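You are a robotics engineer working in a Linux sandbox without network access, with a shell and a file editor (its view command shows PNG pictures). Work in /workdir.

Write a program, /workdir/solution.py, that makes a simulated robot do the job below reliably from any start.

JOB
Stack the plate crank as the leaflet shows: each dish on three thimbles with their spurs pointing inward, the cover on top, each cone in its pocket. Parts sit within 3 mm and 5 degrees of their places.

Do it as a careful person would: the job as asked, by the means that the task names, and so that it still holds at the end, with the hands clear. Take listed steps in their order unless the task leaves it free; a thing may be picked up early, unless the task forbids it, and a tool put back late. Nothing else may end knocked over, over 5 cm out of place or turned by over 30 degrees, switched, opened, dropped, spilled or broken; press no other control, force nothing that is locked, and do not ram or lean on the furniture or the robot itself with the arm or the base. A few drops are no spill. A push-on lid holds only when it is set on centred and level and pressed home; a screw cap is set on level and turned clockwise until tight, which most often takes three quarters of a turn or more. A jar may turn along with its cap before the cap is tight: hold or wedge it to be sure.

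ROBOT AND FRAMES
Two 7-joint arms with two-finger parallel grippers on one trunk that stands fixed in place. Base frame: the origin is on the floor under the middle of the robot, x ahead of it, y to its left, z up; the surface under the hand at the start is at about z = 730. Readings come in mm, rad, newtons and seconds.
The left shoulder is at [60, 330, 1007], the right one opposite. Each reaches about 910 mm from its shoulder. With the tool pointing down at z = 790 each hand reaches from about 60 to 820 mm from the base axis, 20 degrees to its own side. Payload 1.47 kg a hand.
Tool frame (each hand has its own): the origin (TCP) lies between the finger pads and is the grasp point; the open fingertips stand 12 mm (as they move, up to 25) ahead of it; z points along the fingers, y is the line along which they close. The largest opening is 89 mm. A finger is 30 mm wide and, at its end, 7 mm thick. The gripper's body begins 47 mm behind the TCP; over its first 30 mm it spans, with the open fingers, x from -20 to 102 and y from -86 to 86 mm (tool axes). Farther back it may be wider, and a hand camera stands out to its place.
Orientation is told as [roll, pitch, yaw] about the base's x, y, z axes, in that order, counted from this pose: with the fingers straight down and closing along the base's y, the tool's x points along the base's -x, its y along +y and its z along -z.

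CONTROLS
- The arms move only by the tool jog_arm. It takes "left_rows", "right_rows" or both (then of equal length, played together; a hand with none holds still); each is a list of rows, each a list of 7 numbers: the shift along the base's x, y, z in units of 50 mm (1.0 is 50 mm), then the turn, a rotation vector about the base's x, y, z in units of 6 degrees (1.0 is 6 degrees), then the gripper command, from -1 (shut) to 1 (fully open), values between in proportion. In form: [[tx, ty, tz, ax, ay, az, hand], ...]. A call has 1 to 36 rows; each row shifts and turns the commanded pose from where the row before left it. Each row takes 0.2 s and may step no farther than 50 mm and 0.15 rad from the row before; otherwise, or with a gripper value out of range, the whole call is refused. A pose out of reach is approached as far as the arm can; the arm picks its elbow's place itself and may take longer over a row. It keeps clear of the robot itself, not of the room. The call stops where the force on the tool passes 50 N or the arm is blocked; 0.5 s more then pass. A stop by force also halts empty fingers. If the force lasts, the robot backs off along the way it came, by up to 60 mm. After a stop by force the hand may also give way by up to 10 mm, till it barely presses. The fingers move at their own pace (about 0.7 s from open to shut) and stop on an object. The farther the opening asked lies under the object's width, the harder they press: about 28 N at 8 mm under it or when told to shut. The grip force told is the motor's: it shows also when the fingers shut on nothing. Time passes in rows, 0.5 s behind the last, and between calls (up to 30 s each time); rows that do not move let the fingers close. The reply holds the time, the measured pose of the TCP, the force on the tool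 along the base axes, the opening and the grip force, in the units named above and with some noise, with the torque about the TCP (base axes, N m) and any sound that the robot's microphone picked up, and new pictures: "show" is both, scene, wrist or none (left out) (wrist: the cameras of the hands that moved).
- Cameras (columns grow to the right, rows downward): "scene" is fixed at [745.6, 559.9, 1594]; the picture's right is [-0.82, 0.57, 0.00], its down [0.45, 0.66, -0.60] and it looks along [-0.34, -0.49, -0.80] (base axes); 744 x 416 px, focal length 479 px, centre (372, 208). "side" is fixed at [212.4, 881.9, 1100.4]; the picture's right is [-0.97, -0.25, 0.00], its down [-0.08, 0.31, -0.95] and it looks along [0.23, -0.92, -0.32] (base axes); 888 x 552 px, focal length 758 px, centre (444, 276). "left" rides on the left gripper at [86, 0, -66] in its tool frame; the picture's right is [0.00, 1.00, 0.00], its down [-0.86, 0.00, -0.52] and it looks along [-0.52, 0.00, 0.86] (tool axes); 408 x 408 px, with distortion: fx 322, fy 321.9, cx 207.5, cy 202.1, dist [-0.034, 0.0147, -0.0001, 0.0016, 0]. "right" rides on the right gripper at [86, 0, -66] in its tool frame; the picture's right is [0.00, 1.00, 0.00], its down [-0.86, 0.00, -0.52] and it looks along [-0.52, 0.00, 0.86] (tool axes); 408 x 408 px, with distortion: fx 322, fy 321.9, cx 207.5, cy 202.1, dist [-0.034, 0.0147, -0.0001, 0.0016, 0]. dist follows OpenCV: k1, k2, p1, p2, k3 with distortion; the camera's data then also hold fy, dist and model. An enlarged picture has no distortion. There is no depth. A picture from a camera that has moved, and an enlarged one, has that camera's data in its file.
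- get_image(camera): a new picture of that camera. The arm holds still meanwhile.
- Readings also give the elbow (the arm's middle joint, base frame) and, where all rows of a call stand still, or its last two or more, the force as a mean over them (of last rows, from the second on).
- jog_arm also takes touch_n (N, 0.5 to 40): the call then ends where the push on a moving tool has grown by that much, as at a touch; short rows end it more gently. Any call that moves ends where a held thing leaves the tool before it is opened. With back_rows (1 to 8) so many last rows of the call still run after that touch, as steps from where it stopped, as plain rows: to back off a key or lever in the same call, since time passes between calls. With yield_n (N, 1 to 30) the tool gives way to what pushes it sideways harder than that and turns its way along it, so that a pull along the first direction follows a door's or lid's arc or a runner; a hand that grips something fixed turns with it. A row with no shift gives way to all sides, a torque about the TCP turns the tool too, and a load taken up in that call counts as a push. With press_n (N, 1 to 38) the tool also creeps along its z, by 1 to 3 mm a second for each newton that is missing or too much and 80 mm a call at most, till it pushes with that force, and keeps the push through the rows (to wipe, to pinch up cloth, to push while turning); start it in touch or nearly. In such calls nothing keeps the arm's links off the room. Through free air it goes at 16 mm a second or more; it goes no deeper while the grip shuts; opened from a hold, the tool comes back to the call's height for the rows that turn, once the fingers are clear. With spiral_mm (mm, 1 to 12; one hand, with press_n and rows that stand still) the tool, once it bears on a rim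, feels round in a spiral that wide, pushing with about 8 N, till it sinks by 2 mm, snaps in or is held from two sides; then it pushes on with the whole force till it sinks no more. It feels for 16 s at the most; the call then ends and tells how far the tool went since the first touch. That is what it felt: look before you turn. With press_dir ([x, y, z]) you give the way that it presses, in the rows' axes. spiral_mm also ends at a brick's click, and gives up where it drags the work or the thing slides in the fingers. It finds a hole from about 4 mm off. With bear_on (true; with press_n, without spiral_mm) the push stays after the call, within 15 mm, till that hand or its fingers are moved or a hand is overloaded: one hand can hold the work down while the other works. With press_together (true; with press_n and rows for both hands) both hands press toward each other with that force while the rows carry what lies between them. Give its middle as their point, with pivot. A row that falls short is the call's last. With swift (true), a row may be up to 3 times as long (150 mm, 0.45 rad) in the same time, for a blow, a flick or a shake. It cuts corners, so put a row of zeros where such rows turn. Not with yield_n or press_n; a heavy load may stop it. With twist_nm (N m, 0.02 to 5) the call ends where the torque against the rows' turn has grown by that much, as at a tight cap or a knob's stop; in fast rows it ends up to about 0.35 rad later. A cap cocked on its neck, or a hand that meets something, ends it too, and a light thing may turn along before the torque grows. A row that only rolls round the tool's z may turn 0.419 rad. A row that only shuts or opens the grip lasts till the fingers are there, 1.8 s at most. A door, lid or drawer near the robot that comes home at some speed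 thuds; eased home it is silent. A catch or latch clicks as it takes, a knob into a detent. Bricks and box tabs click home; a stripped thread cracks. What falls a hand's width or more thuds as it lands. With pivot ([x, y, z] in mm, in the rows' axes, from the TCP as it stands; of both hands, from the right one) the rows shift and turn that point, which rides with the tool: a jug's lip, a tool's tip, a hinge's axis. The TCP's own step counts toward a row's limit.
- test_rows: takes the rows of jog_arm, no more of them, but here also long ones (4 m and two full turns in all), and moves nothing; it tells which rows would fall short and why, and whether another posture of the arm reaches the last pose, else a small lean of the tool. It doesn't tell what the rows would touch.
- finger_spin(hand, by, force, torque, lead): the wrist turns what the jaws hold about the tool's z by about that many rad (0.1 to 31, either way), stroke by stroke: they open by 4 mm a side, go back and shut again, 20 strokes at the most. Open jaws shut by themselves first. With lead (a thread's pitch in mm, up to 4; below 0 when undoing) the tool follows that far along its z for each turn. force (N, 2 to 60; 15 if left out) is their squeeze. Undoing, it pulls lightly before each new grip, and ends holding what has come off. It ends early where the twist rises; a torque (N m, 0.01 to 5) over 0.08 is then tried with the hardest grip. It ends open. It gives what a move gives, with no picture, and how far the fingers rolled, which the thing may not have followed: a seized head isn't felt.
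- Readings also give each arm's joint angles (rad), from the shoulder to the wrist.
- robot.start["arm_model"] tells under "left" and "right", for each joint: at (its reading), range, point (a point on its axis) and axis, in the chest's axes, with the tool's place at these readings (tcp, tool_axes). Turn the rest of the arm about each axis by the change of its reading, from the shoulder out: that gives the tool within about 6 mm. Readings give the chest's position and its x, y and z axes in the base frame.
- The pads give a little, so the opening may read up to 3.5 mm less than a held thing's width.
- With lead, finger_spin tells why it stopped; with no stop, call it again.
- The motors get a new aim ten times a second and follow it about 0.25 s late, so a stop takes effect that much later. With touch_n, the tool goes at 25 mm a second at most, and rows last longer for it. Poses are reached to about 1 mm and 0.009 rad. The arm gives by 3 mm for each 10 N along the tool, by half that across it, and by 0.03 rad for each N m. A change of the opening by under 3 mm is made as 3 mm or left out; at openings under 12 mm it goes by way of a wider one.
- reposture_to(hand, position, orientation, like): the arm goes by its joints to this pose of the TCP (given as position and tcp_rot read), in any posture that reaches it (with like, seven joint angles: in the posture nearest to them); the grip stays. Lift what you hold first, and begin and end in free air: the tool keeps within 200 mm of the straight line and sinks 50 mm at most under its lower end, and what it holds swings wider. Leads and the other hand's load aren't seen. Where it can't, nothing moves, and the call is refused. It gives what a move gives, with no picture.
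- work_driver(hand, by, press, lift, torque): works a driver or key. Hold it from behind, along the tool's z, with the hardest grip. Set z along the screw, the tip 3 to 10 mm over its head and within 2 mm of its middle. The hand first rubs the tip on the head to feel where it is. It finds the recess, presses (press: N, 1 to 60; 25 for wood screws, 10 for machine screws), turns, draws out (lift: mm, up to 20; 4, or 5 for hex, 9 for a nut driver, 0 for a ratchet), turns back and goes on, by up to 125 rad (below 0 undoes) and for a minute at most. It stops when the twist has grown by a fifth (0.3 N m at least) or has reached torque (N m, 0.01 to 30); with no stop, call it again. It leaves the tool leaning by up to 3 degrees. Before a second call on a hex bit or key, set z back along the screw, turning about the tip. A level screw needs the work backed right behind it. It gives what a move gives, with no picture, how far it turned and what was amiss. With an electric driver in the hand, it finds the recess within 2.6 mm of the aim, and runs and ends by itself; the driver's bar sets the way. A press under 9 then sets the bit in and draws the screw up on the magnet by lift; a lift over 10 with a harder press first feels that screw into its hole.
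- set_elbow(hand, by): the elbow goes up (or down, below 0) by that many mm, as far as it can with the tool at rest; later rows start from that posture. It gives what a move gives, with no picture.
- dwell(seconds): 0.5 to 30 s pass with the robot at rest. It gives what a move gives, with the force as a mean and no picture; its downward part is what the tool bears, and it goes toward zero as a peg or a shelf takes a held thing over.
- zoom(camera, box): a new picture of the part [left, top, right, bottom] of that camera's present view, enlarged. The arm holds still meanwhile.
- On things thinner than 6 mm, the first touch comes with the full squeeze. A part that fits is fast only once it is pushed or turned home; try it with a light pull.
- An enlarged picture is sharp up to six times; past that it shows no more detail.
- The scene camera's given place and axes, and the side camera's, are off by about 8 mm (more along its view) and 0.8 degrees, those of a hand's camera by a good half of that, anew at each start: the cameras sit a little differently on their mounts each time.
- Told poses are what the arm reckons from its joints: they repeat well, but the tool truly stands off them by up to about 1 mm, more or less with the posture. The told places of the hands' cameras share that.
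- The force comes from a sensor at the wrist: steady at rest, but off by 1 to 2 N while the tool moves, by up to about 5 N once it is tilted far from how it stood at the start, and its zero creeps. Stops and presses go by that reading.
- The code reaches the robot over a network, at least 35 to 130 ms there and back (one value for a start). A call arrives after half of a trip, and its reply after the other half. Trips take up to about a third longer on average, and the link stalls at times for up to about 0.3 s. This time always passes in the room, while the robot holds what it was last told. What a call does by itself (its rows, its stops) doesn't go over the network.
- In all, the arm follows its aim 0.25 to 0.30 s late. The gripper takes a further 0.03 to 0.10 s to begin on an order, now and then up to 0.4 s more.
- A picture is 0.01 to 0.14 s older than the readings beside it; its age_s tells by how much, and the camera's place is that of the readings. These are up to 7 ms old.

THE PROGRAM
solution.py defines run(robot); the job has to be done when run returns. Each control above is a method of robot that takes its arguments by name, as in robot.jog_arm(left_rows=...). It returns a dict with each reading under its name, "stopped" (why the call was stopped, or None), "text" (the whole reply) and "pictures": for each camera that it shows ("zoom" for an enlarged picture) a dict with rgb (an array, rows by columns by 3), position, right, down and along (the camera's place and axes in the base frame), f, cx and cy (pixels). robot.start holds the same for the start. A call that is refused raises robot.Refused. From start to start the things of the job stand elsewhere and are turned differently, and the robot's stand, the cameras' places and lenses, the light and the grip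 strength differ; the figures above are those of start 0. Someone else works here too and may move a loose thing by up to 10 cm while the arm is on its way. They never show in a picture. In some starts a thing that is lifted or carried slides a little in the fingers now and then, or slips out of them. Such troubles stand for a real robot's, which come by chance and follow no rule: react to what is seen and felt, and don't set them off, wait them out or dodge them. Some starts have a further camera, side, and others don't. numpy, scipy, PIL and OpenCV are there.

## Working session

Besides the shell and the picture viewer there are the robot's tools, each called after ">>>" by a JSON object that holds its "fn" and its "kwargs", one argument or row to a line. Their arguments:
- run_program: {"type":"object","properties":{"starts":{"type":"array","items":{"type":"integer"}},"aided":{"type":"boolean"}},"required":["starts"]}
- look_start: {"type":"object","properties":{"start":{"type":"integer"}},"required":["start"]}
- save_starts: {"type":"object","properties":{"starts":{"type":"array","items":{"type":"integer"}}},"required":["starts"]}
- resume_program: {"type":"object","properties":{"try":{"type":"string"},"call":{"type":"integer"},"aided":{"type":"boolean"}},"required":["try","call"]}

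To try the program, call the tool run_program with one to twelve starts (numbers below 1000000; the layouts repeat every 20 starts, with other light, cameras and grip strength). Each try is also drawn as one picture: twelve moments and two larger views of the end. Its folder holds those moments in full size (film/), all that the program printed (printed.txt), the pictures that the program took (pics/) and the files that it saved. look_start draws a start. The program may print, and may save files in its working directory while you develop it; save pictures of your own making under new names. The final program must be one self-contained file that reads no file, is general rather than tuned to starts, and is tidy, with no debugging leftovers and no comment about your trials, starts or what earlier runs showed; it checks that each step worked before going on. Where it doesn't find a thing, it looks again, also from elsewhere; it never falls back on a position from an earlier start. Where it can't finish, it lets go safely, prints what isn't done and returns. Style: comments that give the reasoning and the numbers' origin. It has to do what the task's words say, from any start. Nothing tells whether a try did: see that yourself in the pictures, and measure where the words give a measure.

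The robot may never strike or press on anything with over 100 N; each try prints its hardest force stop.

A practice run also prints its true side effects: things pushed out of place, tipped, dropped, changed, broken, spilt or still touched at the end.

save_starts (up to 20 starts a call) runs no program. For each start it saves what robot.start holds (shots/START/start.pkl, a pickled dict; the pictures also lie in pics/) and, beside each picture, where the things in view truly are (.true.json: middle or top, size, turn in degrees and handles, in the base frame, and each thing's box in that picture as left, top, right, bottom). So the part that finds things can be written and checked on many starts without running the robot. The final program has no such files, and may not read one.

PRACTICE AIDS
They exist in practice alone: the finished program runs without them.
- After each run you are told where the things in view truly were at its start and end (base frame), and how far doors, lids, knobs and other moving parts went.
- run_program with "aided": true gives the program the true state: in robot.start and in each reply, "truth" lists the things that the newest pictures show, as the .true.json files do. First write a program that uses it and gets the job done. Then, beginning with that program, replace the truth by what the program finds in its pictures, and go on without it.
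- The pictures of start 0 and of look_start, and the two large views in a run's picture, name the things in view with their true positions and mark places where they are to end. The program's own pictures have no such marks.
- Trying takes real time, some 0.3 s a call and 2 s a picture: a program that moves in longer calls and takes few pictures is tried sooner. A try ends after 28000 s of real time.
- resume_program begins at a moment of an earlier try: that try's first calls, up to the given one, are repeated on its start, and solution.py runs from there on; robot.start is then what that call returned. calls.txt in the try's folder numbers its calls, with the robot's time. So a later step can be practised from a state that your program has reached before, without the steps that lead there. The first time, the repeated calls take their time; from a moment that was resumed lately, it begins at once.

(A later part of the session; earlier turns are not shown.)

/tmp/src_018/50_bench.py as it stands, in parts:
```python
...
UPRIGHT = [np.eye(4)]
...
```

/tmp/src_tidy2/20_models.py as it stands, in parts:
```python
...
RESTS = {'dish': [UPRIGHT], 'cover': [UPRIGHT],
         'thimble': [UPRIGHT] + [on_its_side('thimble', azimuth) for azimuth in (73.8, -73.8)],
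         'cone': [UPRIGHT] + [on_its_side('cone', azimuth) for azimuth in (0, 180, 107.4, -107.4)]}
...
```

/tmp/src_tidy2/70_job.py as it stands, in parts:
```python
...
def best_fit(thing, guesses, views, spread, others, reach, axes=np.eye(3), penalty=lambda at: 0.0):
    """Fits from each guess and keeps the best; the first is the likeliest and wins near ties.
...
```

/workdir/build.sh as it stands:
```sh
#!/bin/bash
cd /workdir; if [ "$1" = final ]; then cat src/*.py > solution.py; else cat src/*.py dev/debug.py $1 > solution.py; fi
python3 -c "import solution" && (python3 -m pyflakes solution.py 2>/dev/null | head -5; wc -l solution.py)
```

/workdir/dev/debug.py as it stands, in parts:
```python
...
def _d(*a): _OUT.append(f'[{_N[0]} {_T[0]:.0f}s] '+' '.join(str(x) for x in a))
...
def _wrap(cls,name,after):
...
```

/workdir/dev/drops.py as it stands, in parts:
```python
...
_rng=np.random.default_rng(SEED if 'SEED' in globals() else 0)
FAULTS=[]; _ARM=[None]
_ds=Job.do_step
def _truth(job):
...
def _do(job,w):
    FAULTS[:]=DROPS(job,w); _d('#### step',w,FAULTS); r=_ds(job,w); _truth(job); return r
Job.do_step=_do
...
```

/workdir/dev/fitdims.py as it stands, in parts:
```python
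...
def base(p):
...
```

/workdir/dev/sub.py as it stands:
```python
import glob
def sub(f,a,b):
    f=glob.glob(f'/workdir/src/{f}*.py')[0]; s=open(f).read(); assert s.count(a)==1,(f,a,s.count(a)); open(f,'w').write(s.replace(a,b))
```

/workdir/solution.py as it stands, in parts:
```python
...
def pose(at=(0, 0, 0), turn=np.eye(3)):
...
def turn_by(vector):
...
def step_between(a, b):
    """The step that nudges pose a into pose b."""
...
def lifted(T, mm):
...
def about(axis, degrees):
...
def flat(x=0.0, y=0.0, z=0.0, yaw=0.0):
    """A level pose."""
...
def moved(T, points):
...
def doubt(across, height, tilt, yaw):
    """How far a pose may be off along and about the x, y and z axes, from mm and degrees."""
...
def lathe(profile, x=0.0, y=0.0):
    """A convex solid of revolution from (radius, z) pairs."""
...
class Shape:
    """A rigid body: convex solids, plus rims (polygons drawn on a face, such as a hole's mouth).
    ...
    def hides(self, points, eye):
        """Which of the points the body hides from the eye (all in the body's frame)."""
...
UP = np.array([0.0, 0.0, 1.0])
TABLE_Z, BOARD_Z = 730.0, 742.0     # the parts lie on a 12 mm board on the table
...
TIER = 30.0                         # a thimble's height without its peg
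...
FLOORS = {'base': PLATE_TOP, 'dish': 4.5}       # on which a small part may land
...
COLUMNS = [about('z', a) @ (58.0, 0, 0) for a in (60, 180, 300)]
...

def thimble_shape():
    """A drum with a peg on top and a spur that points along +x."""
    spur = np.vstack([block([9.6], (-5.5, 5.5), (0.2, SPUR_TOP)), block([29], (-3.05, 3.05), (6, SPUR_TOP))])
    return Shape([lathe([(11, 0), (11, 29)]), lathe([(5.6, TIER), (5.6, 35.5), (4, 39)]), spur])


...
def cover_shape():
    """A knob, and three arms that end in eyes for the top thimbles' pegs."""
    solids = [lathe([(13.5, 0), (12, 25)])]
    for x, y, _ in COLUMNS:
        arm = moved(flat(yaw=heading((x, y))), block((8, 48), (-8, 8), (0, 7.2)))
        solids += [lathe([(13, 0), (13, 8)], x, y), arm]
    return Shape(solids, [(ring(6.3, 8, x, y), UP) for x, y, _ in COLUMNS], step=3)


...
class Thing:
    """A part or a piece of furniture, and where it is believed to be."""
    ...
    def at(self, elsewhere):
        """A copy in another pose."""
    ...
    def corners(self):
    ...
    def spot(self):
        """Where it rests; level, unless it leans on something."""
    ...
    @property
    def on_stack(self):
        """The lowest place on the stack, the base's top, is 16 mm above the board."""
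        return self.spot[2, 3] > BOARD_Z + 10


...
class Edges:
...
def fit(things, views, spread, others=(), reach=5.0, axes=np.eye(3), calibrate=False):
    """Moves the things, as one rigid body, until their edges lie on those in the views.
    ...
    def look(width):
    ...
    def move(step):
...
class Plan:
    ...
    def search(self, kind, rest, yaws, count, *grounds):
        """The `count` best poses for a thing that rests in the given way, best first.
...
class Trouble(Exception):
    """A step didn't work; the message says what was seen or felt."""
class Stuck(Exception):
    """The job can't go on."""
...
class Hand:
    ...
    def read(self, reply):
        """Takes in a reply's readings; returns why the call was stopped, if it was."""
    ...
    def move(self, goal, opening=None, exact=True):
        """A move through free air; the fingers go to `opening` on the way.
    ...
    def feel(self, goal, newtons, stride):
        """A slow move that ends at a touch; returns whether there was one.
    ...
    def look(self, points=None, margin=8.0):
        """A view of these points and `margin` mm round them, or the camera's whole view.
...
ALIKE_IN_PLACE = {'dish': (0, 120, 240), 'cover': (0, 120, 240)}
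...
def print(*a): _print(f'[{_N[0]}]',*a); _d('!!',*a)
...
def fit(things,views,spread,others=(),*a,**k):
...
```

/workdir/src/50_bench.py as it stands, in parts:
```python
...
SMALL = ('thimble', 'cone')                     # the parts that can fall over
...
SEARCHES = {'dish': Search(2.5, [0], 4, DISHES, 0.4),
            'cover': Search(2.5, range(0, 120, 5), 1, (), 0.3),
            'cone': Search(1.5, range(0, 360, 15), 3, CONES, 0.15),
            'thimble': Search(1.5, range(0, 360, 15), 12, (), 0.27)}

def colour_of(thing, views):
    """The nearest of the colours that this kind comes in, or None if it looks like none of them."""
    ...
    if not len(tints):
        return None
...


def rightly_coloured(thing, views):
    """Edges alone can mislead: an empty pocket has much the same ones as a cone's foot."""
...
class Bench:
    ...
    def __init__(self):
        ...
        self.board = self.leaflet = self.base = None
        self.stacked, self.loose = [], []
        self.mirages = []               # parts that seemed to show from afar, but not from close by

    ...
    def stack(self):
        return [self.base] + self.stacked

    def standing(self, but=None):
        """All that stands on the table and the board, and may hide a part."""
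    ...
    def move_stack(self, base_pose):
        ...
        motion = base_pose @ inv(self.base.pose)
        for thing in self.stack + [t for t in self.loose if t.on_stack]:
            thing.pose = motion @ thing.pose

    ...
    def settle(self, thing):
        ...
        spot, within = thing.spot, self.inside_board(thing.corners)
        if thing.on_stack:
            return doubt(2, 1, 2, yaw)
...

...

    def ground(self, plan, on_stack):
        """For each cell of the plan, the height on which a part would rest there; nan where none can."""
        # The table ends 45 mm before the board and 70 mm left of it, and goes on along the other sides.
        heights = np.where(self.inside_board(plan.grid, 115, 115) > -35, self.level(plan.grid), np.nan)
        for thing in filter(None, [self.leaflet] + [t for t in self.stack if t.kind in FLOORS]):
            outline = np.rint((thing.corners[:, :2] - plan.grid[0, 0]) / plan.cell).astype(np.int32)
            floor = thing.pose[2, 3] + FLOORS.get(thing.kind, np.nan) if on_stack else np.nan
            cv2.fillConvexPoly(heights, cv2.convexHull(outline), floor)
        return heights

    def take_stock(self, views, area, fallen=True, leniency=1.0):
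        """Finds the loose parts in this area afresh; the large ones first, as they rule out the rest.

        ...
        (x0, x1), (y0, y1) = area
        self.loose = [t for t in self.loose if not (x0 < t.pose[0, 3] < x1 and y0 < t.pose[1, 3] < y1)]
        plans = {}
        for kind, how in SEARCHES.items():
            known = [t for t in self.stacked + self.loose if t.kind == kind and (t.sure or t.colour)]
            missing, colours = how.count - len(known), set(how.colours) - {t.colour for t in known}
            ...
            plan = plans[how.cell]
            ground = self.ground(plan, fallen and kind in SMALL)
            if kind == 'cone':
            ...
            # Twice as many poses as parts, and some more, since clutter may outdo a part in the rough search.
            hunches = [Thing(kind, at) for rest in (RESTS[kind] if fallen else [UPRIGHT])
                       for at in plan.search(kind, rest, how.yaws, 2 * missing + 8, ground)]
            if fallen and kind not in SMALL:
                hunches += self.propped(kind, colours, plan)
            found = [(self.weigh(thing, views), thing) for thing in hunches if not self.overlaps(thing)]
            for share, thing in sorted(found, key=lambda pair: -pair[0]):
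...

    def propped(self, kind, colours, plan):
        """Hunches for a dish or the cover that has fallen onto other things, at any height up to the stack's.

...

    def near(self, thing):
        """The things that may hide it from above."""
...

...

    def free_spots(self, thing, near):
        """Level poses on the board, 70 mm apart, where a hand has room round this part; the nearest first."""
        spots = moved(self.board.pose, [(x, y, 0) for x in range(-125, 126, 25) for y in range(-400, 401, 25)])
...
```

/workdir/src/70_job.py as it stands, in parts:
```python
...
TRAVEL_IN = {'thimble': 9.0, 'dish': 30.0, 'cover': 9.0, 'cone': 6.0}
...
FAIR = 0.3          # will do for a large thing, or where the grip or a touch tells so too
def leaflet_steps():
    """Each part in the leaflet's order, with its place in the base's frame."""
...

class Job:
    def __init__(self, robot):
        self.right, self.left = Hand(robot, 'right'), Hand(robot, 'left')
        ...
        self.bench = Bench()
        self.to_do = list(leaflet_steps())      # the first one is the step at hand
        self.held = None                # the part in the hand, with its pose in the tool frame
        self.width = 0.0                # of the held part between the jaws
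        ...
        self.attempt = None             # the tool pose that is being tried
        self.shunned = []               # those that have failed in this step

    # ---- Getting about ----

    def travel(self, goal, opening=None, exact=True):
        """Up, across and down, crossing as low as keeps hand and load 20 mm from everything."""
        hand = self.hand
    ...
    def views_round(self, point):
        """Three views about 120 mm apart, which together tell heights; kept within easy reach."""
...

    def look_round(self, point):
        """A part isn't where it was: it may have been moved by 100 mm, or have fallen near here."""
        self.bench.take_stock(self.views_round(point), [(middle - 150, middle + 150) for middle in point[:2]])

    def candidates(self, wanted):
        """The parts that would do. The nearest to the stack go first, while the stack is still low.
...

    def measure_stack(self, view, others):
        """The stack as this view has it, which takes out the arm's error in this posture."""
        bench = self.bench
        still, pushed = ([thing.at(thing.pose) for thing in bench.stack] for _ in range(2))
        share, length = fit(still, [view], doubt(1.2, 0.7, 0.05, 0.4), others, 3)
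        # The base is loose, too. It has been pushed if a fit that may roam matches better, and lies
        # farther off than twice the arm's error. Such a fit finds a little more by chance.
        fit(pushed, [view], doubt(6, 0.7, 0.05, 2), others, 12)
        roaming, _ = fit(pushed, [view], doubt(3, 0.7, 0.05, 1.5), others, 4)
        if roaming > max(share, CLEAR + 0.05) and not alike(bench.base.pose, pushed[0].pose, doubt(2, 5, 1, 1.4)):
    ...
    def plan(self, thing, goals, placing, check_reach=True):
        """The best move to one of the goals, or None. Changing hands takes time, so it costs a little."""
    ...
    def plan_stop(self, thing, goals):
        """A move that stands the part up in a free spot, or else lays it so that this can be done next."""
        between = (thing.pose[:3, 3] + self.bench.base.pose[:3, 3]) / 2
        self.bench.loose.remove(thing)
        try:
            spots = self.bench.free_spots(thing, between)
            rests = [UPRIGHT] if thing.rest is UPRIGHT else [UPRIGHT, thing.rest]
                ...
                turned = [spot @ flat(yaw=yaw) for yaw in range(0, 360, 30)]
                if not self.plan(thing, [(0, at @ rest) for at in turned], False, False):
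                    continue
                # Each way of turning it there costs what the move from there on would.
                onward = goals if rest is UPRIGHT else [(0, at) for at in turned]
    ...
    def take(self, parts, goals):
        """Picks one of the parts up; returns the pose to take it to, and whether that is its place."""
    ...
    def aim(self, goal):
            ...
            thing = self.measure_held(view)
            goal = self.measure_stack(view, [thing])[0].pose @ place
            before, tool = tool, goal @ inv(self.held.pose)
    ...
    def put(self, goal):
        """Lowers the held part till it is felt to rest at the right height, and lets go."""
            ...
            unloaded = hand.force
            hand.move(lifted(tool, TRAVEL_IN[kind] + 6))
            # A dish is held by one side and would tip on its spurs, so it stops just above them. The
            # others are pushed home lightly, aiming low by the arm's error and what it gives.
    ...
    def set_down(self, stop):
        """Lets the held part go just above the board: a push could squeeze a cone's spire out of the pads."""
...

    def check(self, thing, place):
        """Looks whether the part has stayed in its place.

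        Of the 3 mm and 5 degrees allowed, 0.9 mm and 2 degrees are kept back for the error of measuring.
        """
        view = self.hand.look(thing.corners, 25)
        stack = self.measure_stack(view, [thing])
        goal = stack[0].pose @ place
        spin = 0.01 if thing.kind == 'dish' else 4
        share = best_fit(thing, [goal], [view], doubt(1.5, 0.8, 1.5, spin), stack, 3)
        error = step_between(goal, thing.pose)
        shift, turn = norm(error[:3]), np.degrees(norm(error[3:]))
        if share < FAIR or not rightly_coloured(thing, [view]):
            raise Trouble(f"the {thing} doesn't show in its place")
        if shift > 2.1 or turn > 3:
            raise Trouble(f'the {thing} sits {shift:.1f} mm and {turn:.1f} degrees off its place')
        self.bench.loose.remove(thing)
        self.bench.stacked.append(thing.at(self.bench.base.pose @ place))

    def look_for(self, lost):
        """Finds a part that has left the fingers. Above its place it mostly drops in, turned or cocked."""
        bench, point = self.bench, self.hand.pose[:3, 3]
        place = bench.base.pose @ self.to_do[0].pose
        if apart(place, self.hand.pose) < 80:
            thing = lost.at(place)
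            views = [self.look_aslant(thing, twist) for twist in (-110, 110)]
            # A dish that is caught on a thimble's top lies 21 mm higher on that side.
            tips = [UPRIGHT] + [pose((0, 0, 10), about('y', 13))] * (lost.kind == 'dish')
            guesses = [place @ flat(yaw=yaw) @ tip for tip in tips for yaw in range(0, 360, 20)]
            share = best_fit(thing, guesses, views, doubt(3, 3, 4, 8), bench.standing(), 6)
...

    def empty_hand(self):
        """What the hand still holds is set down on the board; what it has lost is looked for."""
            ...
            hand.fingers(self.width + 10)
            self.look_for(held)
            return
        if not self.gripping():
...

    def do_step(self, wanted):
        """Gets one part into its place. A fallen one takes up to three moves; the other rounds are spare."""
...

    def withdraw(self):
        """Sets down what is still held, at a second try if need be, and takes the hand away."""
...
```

View /workdir/pics/a.png

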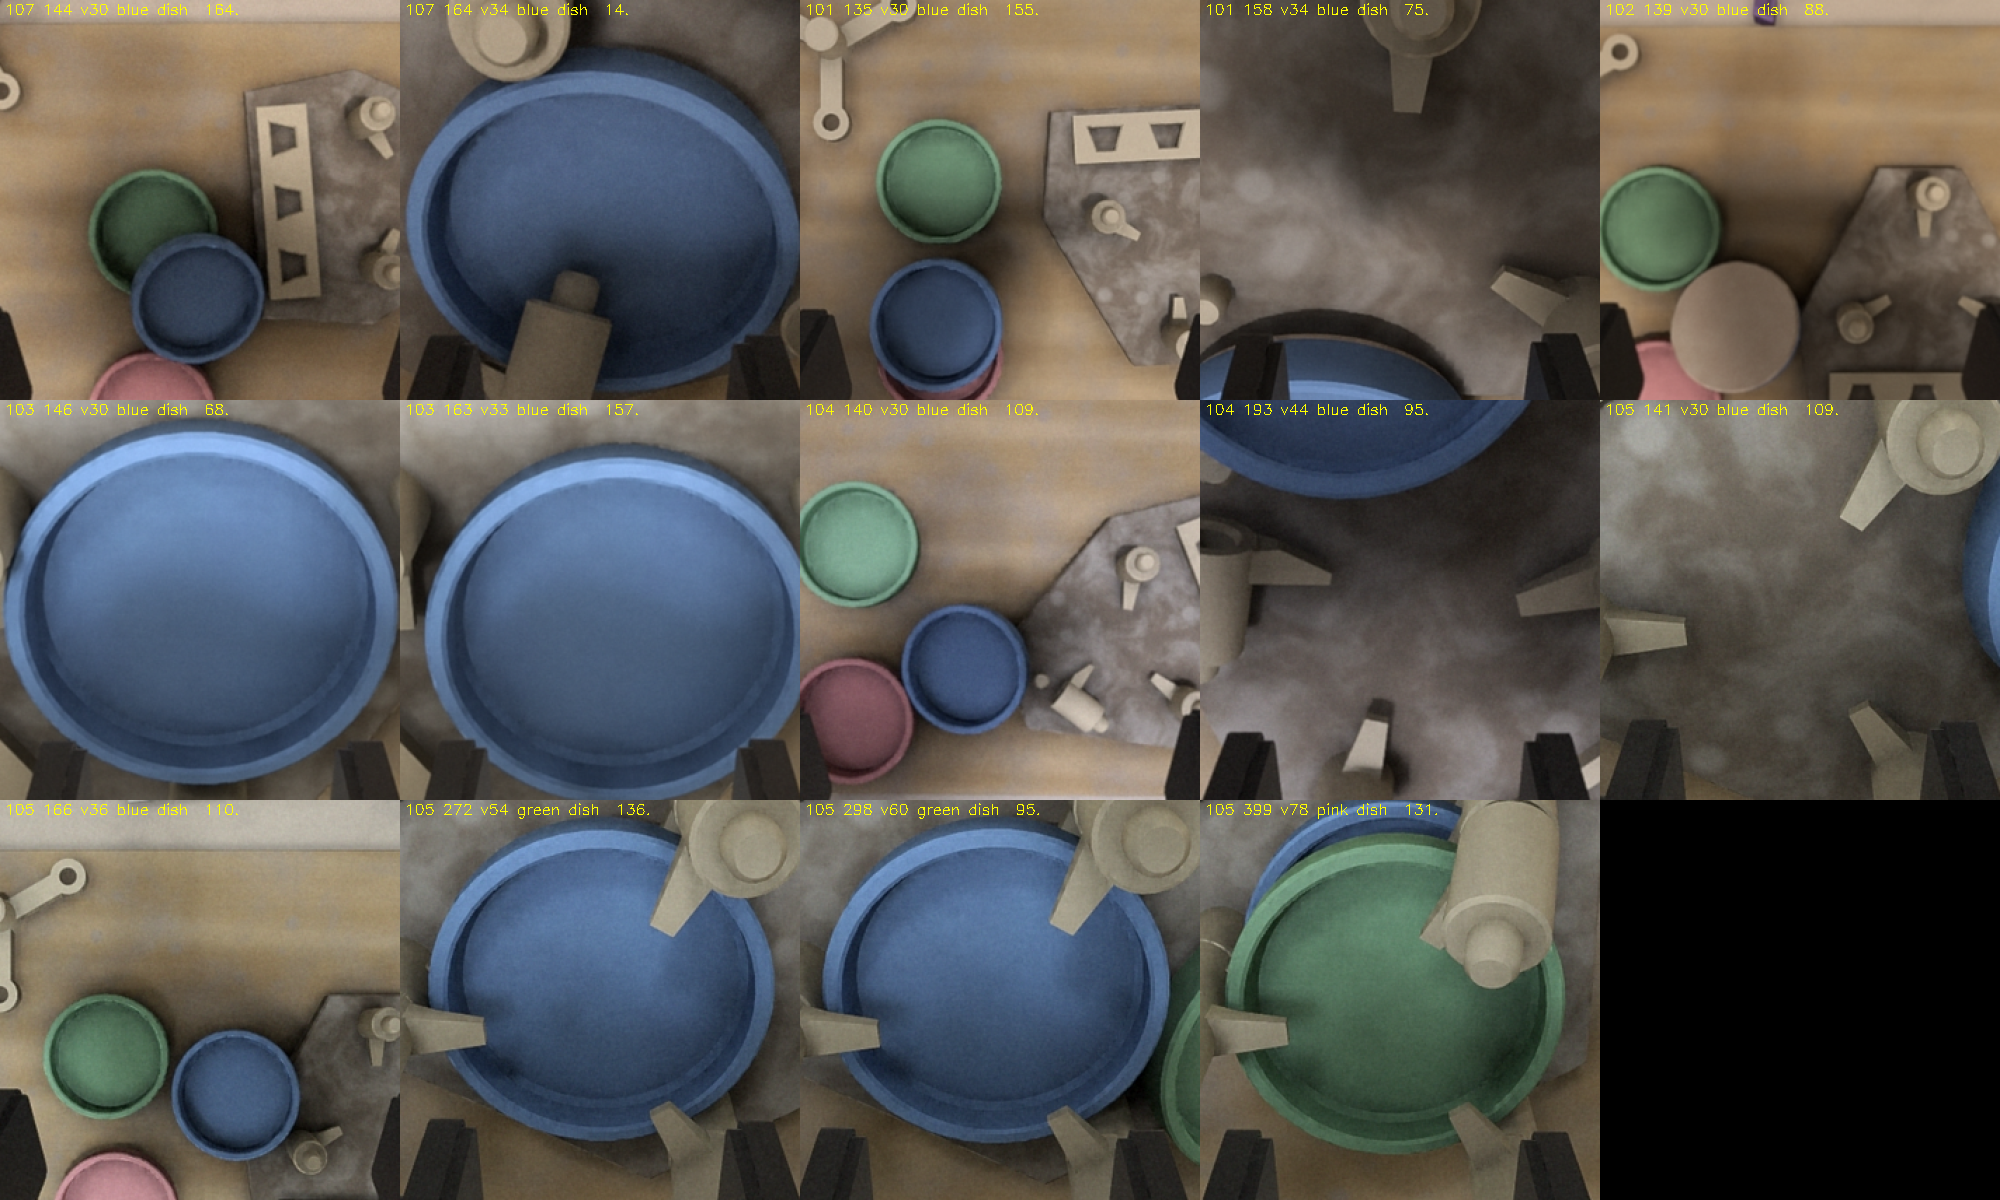

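```bash
cd /workdir; grep -n "on_stack\|stacked\|to_do\|measure_stack" src/*.py; python3 - <<'E'
exec(open('dev/sub.py').read())
# ---- models
sub('20','''    """A drum with a peg on top and a spur that points along +x."""
''','''    """A drum with a socket below, a peg on top and a spur that points along +x."""
''')
sub('20','''    return Shape([lathe([(11, 0), (11, 29)]), lathe([(5.6, TIER), (5.6, 35.5), (4, 39)]), spur])
''','''    return Shape([lathe([(11, 0), (11, 29)]), lathe([(5.6, TIER), (5.6, 35.5), (4, 39)]), spur],
                 hollow=sockets([(0, 0, 0)]))
''')
sub('20','''def thimble_shape():
''','''def sockets(points):
    """Room for a peg at each of these points."""
    return Shape([lathe([(6.3, -10), (6.3, 10)], x, y) for x, y, _ in points], step=60)


def thimble_shape():
''')
sub('20','''for x, y, _ in COLUMNS], step=3)
''','''for x, y, _ in COLUMNS], step=3, hollow=sockets(COLUMNS))
''')
sub('20','''    def on_stack(self):
        """The lowest place on the stack, the base's top, is 16 mm above the board."""
        return self.spot[2, 3] > BOARD_Z + 10
''','''    def raised(self):
        """Whether it rests on another part; the lowest such place, a dish's floor, is 4.5 mm high."""
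        return self.spot[2, 3] > BOARD_Z + 3
''')
# ---- bench
sub('50','''        self.stacked, self.loose = [], []
''','''        self.stacked = {}               # for each step that is done, its part
        self.loose = []
''')
sub('50','return [self.base] + self.stacked','return [self.base, *self.stacked.values()]')
sub('50','if t.on_stack]:','if t.raised]:')
sub('50','        if thing.on_stack:','        if thing.raised:')
sub('50','''    def ground(self, plan, on_stack):
''','''    def ground(self, plan, on_floors):
''')
sub('50','''[self.leaflet] + [t for t in self.stack if t.kind in FLOORS]):''','''[self.leaflet] + [t for t in self.standing() if t.kind in FLOORS]):''')
sub('50','if on_stack else np.nan','if on_floors else np.nan')
sub('50','known = [t for t in self.stacked + self.loose if','known = [t for t in self.standing() if')
sub('50','''        self.loose = [t for t in self.loose if not (x0 < t.pose[0, 3] < x1 and y0 < t.pose[1, 3] < y1)]
''','''        former = [t for t in self.loose if x0 < t.pose[0, 3] < x1 and y0 < t.pose[1, 3] < y1]
        self.loose = [t for t in self.loose if t not in former]
''')
sub('50','''            if fallen and kind not in SMALL:
                hunches += self.propped(kind, colours, plan)
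''','''            if fallen:
                hunches += self.propped(kind, colours, plan, 2 * missing + 8) + [t for t in former if t.kind == kind]
''')
s=open('src/50_bench.py').read()
a=s.index('    def propped('); b=s.index('    def near(')
s=s[:a]+'''    def propped(self, kind, colours, plan, count):
        """Hunches for a part that is more or less upright on top of others, at any height up to the stack's.

        Each is fitted from level and from six slants of 17 degrees, about what a thimble under
        one side of a dish gives, and what a thimble that is cocked on its peg has.
        """
        heights = np.arange(BOARD_Z + 8, max(t.corners[:, 2].max() for t in self.stack) + 8, 8)
        things = [Thing(kind, at) for at in plan.search(kind, UPRIGHT, SEARCHES[kind].yaws, count, *heights)]
        things = [t for t in things if not colours or colour_of(t, plan.views) in colours]
        slants = [np.eye(3)] + [turn_by(about('z', a) @ (0.3, 0, 0)) for a in range(0, 360, 60)]
        for thing in things:
            guesses = [pose(thing.middle, slant) @ pose(-thing.middle) @ thing.pose for slant in slants]
            best_fit(thing, guesses, plan.views, doubt(4, 6, 8, 6), self.near(thing), 8)
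        return [thing for thing in things if thing.raised]

'''+s[b:]
open('src/50_bench.py','w').write(s)
sub('50','''    def free_spots(self, thing, near):
''','''    def uncovered(self, thing):
        """Whether nothing stands straight above its middle."""
        middle, eye = thing.middle, thing.middle + 300 * UP
        return not any(t.shape.hides(moved(inv(t.pose), [middle]), moved(inv(t.pose), eye))[0]
                       for t in self.standing(thing))

    def strays(self):
        """The loose parts that lie on the stack or on each other, from the top down."""
        return sorted((t for t in self.loose if t.raised), key=lambda t: -t.spot[2, 3])

    def free_spots(self, thing, near):
''')
# ---- job
sub('70','''        self.to_do = list(leaflet_steps())      # the first one is the step at hand
''','''        self.steps = list(leaflet_steps())
''')
sub('70','''        self.shunned = []               # those that have failed in this step
''','''        self.shunned = []               # those that have failed in this step

    @property
    def to_do(self):
        return [step for step in self.steps if step not in self.bench.stacked]
''')
sub('70','''    def look_round(self, point):
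        """A part isn't where it was: it may have been moved by 100 mm, or have fallen near here."""
        self.bench.take_stock(self.views_round(point), [(middle - 150, middle + 150) for middle in point[:2]])
''','''    def look_round(self, point):
        """A part isn't where it was: it may have been moved by 100 mm, or have fallen near here."""
        self.bench.take_stock(self.views_round(point), area_round(point))
''')
sub('50','''def colour_of(''','''def area_round(point):
    """As far as a part is moved by someone else, or rolls after a fall, plus its own half width."""
    return [(middle - 150, middle + 150) for middle in point[:2]]


def colour_of(''')
sub('70','''    def measure_stack(self, view, others):
        """The stack as this view has it, which takes out the arm's error in this posture."""
''','''    def measure_stack(self, views, others):
        """The stack as these views have it, which takes out the arm's error in this posture."""
''')
sub('70','fit(still, [view],','fit(still, views,')
sub('70','        fit(pushed, [view], doubt(6','        fit(pushed, views, doubt(6')
sub('70','_ = fit(pushed, [view],','_ = fit(pushed, views,')
sub('70','goal = self.measure_stack(view, [thing])','goal = self.measure_stack([view], [thing])')
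sub('70','''        """A move that stands the part up in a free spot, or else lays it so that this can be done next."""
''','''        """A move that stands the part up in a free spot, or else lays it so that this can be done next.

        From there it has to get on to one of the goals, if there are any.
        """
''')
sub('70','''                if not self.plan(thing, [(0, at @ rest) for at in turned], False, False):
                    continue
''','''                move = self.plan(thing, [(0, at @ rest) for at in turned], False, not goals)
                if not move:
                    continue
                if not goals:
                    return move
''')
sub('70','''            hand.move(lifted(tool, TRAVEL_IN[kind] + 6))
''','''            if hand.feel(lifted(tool, TRAVEL_IN[kind] + 6), 6, 5):
                raise Trouble(f'the {self.held} met something above its place')
''')
s=open('src/70_job.py').read()
a=s.index('    def check(self'); b=s.index('    def empty_hand(')
s=s[:a]+'''    def check(self, thing, place):
        """Looks whether the part has stayed in its place.

        Of the 3 mm and 5 degrees allowed, 0.9 mm and 2 degrees are kept back for the error of measuring.
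        """
        views = [self.hand.look(thing.corners, 25)]
        stack = self.measure_stack(views, [thing])
        shift, turn = misfit(thing, stack[0].pose @ place, views, stack, [0])
        if shift == np.inf:
            raise Trouble(f"the {thing} doesn't show in its place")
        if shift > 2.1 or turn > 3:
            raise Trouble(f'the {thing} sits {shift:.1f} mm and {turn:.1f} degrees off its place')

    def do_step(self, step):
        """Takes a part to its place, or to a spot from which it can be taken there."""
        bench = self.bench
        goals = [(0, bench.base.pose @ step.pose @ flat(yaw=yaw)) for yaw in ALIKE_IN_PLACE.get(step.kind, [0])]
        goal, direct = self.take(self.candidates(step), goals)
        if not direct:
            return self.set_down(goal)
        place = inv(bench.base.pose) @ goal
        thing = self.put(goal)
        self.check(thing, place)
        bench.loose.remove(thing)
        bench.stacked[step] = thing.at(bench.base.pose @ place)

    # ---- Putting things right ----

'''+s[b:]
a=s.index('    def do_step(self, wanted)'); b=s.index('    def withdraw(')
s=s[:a]+'''    def review(self):
        """Looks the stack over; a part that has been knocked has to be set anew, and so has all above it.

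        The views are from the rack's side, where the stack doesn't hide the cones.
        """
        bench = self.bench
        views = self.views_round(moved(bench.base.pose, (60, 0, 0)))
        motion = self.measure_stack(views, bench.loose)[0].pose @ inv(bench.base.pose)

        def knocked(thing):
            if thing.kind == 'cone':            # its pocket holds it true, or not at all
                return not rightly_coloured(thing, views)
            yaws = range(0, 360, 15) if thing.kind == 'thimble' else [0]
            shift, turn = misfit(thing.at(thing.pose), motion @ thing.pose, views, bench.standing(thing), yaws)
            # Wider limits than at the check, lest a part that passed it fail now by chance.
            return shift > 2.6 or turn > 4

        undone = [step for step, thing in bench.stacked.items() if bench.uncovered(thing) and knocked(thing)]
        lowest = min((step.pose[2, 3] for step in undone if step.kind != 'cone'), default=np.inf)
        for step in [step for step in bench.stacked if step in undone or step.pose[2, 3] > lowest]:
            print(f'The {step} has to be set anew.')
            bench.loose.append(bench.stacked.pop(step))
        bench.take_stock(views, area_round(bench.base.middle))

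    def stack_up(self):
        """Does the steps in their order. After each mishap, and at the end, it looks the stack over.

        A round is one move of a part. Twenty do the job; the others are spare.
        """
        doubtful, failures = False, 0
        for _ in range(80):
            self.attempt, done = None, len(self.bench.stacked)
            try:
                self.empty_hand()
                if doubtful or not self.to_do:
                    self.review()
                strays = self.bench.strays()
                if strays:
                    self.set_down(self.take(strays, [])[0])
                elif self.to_do:
                    self.do_step(self.to_do[0])
                else:
                    return
                doubtful = bool(strays)         # they may have hidden something
            except Trouble as trouble:
                print(f'Trying again: {trouble}.')
                doubtful, failures = True, failures + 1
                if self.attempt is not None:
                    self.shunned.append(self.attempt)
            if len(self.bench.stacked) > done:
                failures, self.shunned = 0, []
            if failures == 12:
                break
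        raise Stuck('too many tries have failed')

'''+s[b:]
open('src/70_job.py','w').write(s)
sub('70','''            self.look_for(held)
''','''            self.look_round(hand.pose[:3, 3])
''')
sub('70','''class Job:
''','''def misfit(thing, goal, views, others, yaws):
    """How far a part sits from its goal, in mm and degrees; infinitely far if it doesn't show there."""
    spin = 0.01 if thing.kind == 'dish' else 4
    share = best_fit(thing, [goal @ flat(yaw=yaw) for yaw in yaws], views, doubt(1.5, 0.8, 1.5, spin), others, 3)
    if share < FAIR or not rightly_coloured(thing, views):
        return np.inf, np.inf
    error = step_between(goal, thing.pose)
    return norm(error[:3]), np.degrees(norm(error[3:]))


class Job:
''')
E
./build.sh final; awk 'length>120' solution.py
```

```text
src/20_models.py:148:    def on_stack(self):
src/50_bench.py:56:        self.stacked, self.loose = [], []
src/50_bench.py:61:        return [self.base] + self.stacked
src/50_bench.py:70:        for thing in self.stack + [t for t in self.loose if t.on_stack]:
src/50_bench.py:87:        if thing.on_stack:
src/50_bench.py:100:    def ground(self, plan, on_stack):
src/50_bench.py:106:            floor = thing.pose[2, 3] + FLOORS.get(thing.kind, np.nan) if on_stack else np.nan
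src/50_bench.py:119:            known = [t for t in self.stacked + self.loose if t.kind == kind and (t.sure or t.colour)]
src/70_job.py:41:        self.to_do = list(leaflet_steps())      # the first one is the step at hand
src/70_job.py:240:    def measure_stack(self, view, others):
src/70_job.py:388:            goal = self.measure_stack(view, [thing])[0].pose @ place
src/70_job.py:456:        stack = self.measure_stack(view, [thing])
src/70_job.py:467:        self.bench.stacked.append(thing.at(self.bench.base.pose @ place))
src/70_job.py:472:        place = bench.base.pose @ self.to_do[0].pose
src/70_job.py:538:        self.measure_stack(views[-1], [])
src/70_job.py:546:        gone = [t for t in bench.stacked if t.kind in ('cover', 'cone') and not shows(t)]
src/70_job.py:547:        bench.stacked = [t for t in bench.stacked if t not in gone]
src/70_job.py:553:            while self.to_do:
src/70_job.py:554:                self.do_step(self.to_do[0])
src/70_job.py:555:                del self.to_do[0]
src/70_job.py:557:                self.to_do = self.undone_steps()
src/70_job.py:558:                if not self.to_do:
src/70_job.py:578:        print('The crank is stacked.')
src/70_job.py:580:        print(f'Stopping: {reason}. Not done:', ', '.join(map(str, job.to_do)) or 'the last check')
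1851 solution.py
```

```bash
cd /workdir; python3 - <<'E'
exec(open('dev/sub.py').read())
sub('50','self.ground(plan, fallen and kind in SMALL)','self.ground(plan, fallen)')
sub('50','''            hunches = [Thing(kind, at) for rest in (RESTS[kind] if fallen else [UPRIGHT])
                       for at in plan.search(kind, rest, how.yaws, 2 * missing + 8, ground)]
''','''            count = 2 * missing + 8
            hunches = [Thing(kind, at) for rest in (RESTS[kind] if fallen else [UPRIGHT])
                       for at in plan.search(kind, rest, how.yaws, count, ground)]
''')
sub('50','self.propped(kind, colours, plan, 2 * missing + 8)','self.propped(kind, colours, plan, count, ground)')
sub('50','def propped(self, kind, colours, plan, count):','def propped(self, kind, colours, plan, count, ground):')
sub('50','''        heights = np.arange(BOARD_Z + 8, max(t.corners[:, 2].max() for t in self.stack) + 8, 8)
''','''        top = max(t.corners[:, 2].max() for t in self.stack)
        heights = [np.where(np.isnan(ground), np.nan, z) for z in np.arange(BOARD_Z + 8, top + 8, 8)]
''')
s=open('dev/drops.py').read()
s=s.replace('''    FAULTS[:]=DROPS(job,w); _d('#### step',w,FAULTS); r=_ds(job,w); _truth(job); return r''','''    global FAULTS
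    FAULTS=_F.setdefault(w,DROPS(job,w)); _d('#### step',w,FAULTS); r=_ds(job,w); _truth(job); return r''').replace('FAULTS=[]; _ARM','FAULTS=[]; _F={}; _ARM')
s+="_wrap(Job,'review',lambda r,t,j,*a:(_d('reviewed',f'{t:.0f}s'),_truth(j)))\n"
open('dev/drops.py','w').write(s)
E
cat > /tmp/h1.py <<'E'
def DROPS(job,w):
    import random
    rng=random.Random(int(abs(job.right.told_mount[0,3])*1e3)+int(w.pose[2,3])*7+int(abs(job.bench.base.pose[0,3])*1e3))
    return [rng.uniform(5,150) for _ in range(1)] if w.kind in('dish','cover') else []
E
cat dev/drops.py /tmp/h1.py > /tmp/hook.py; ./build.sh /tmp/hook.py
```

```text
1958 solution.py
```

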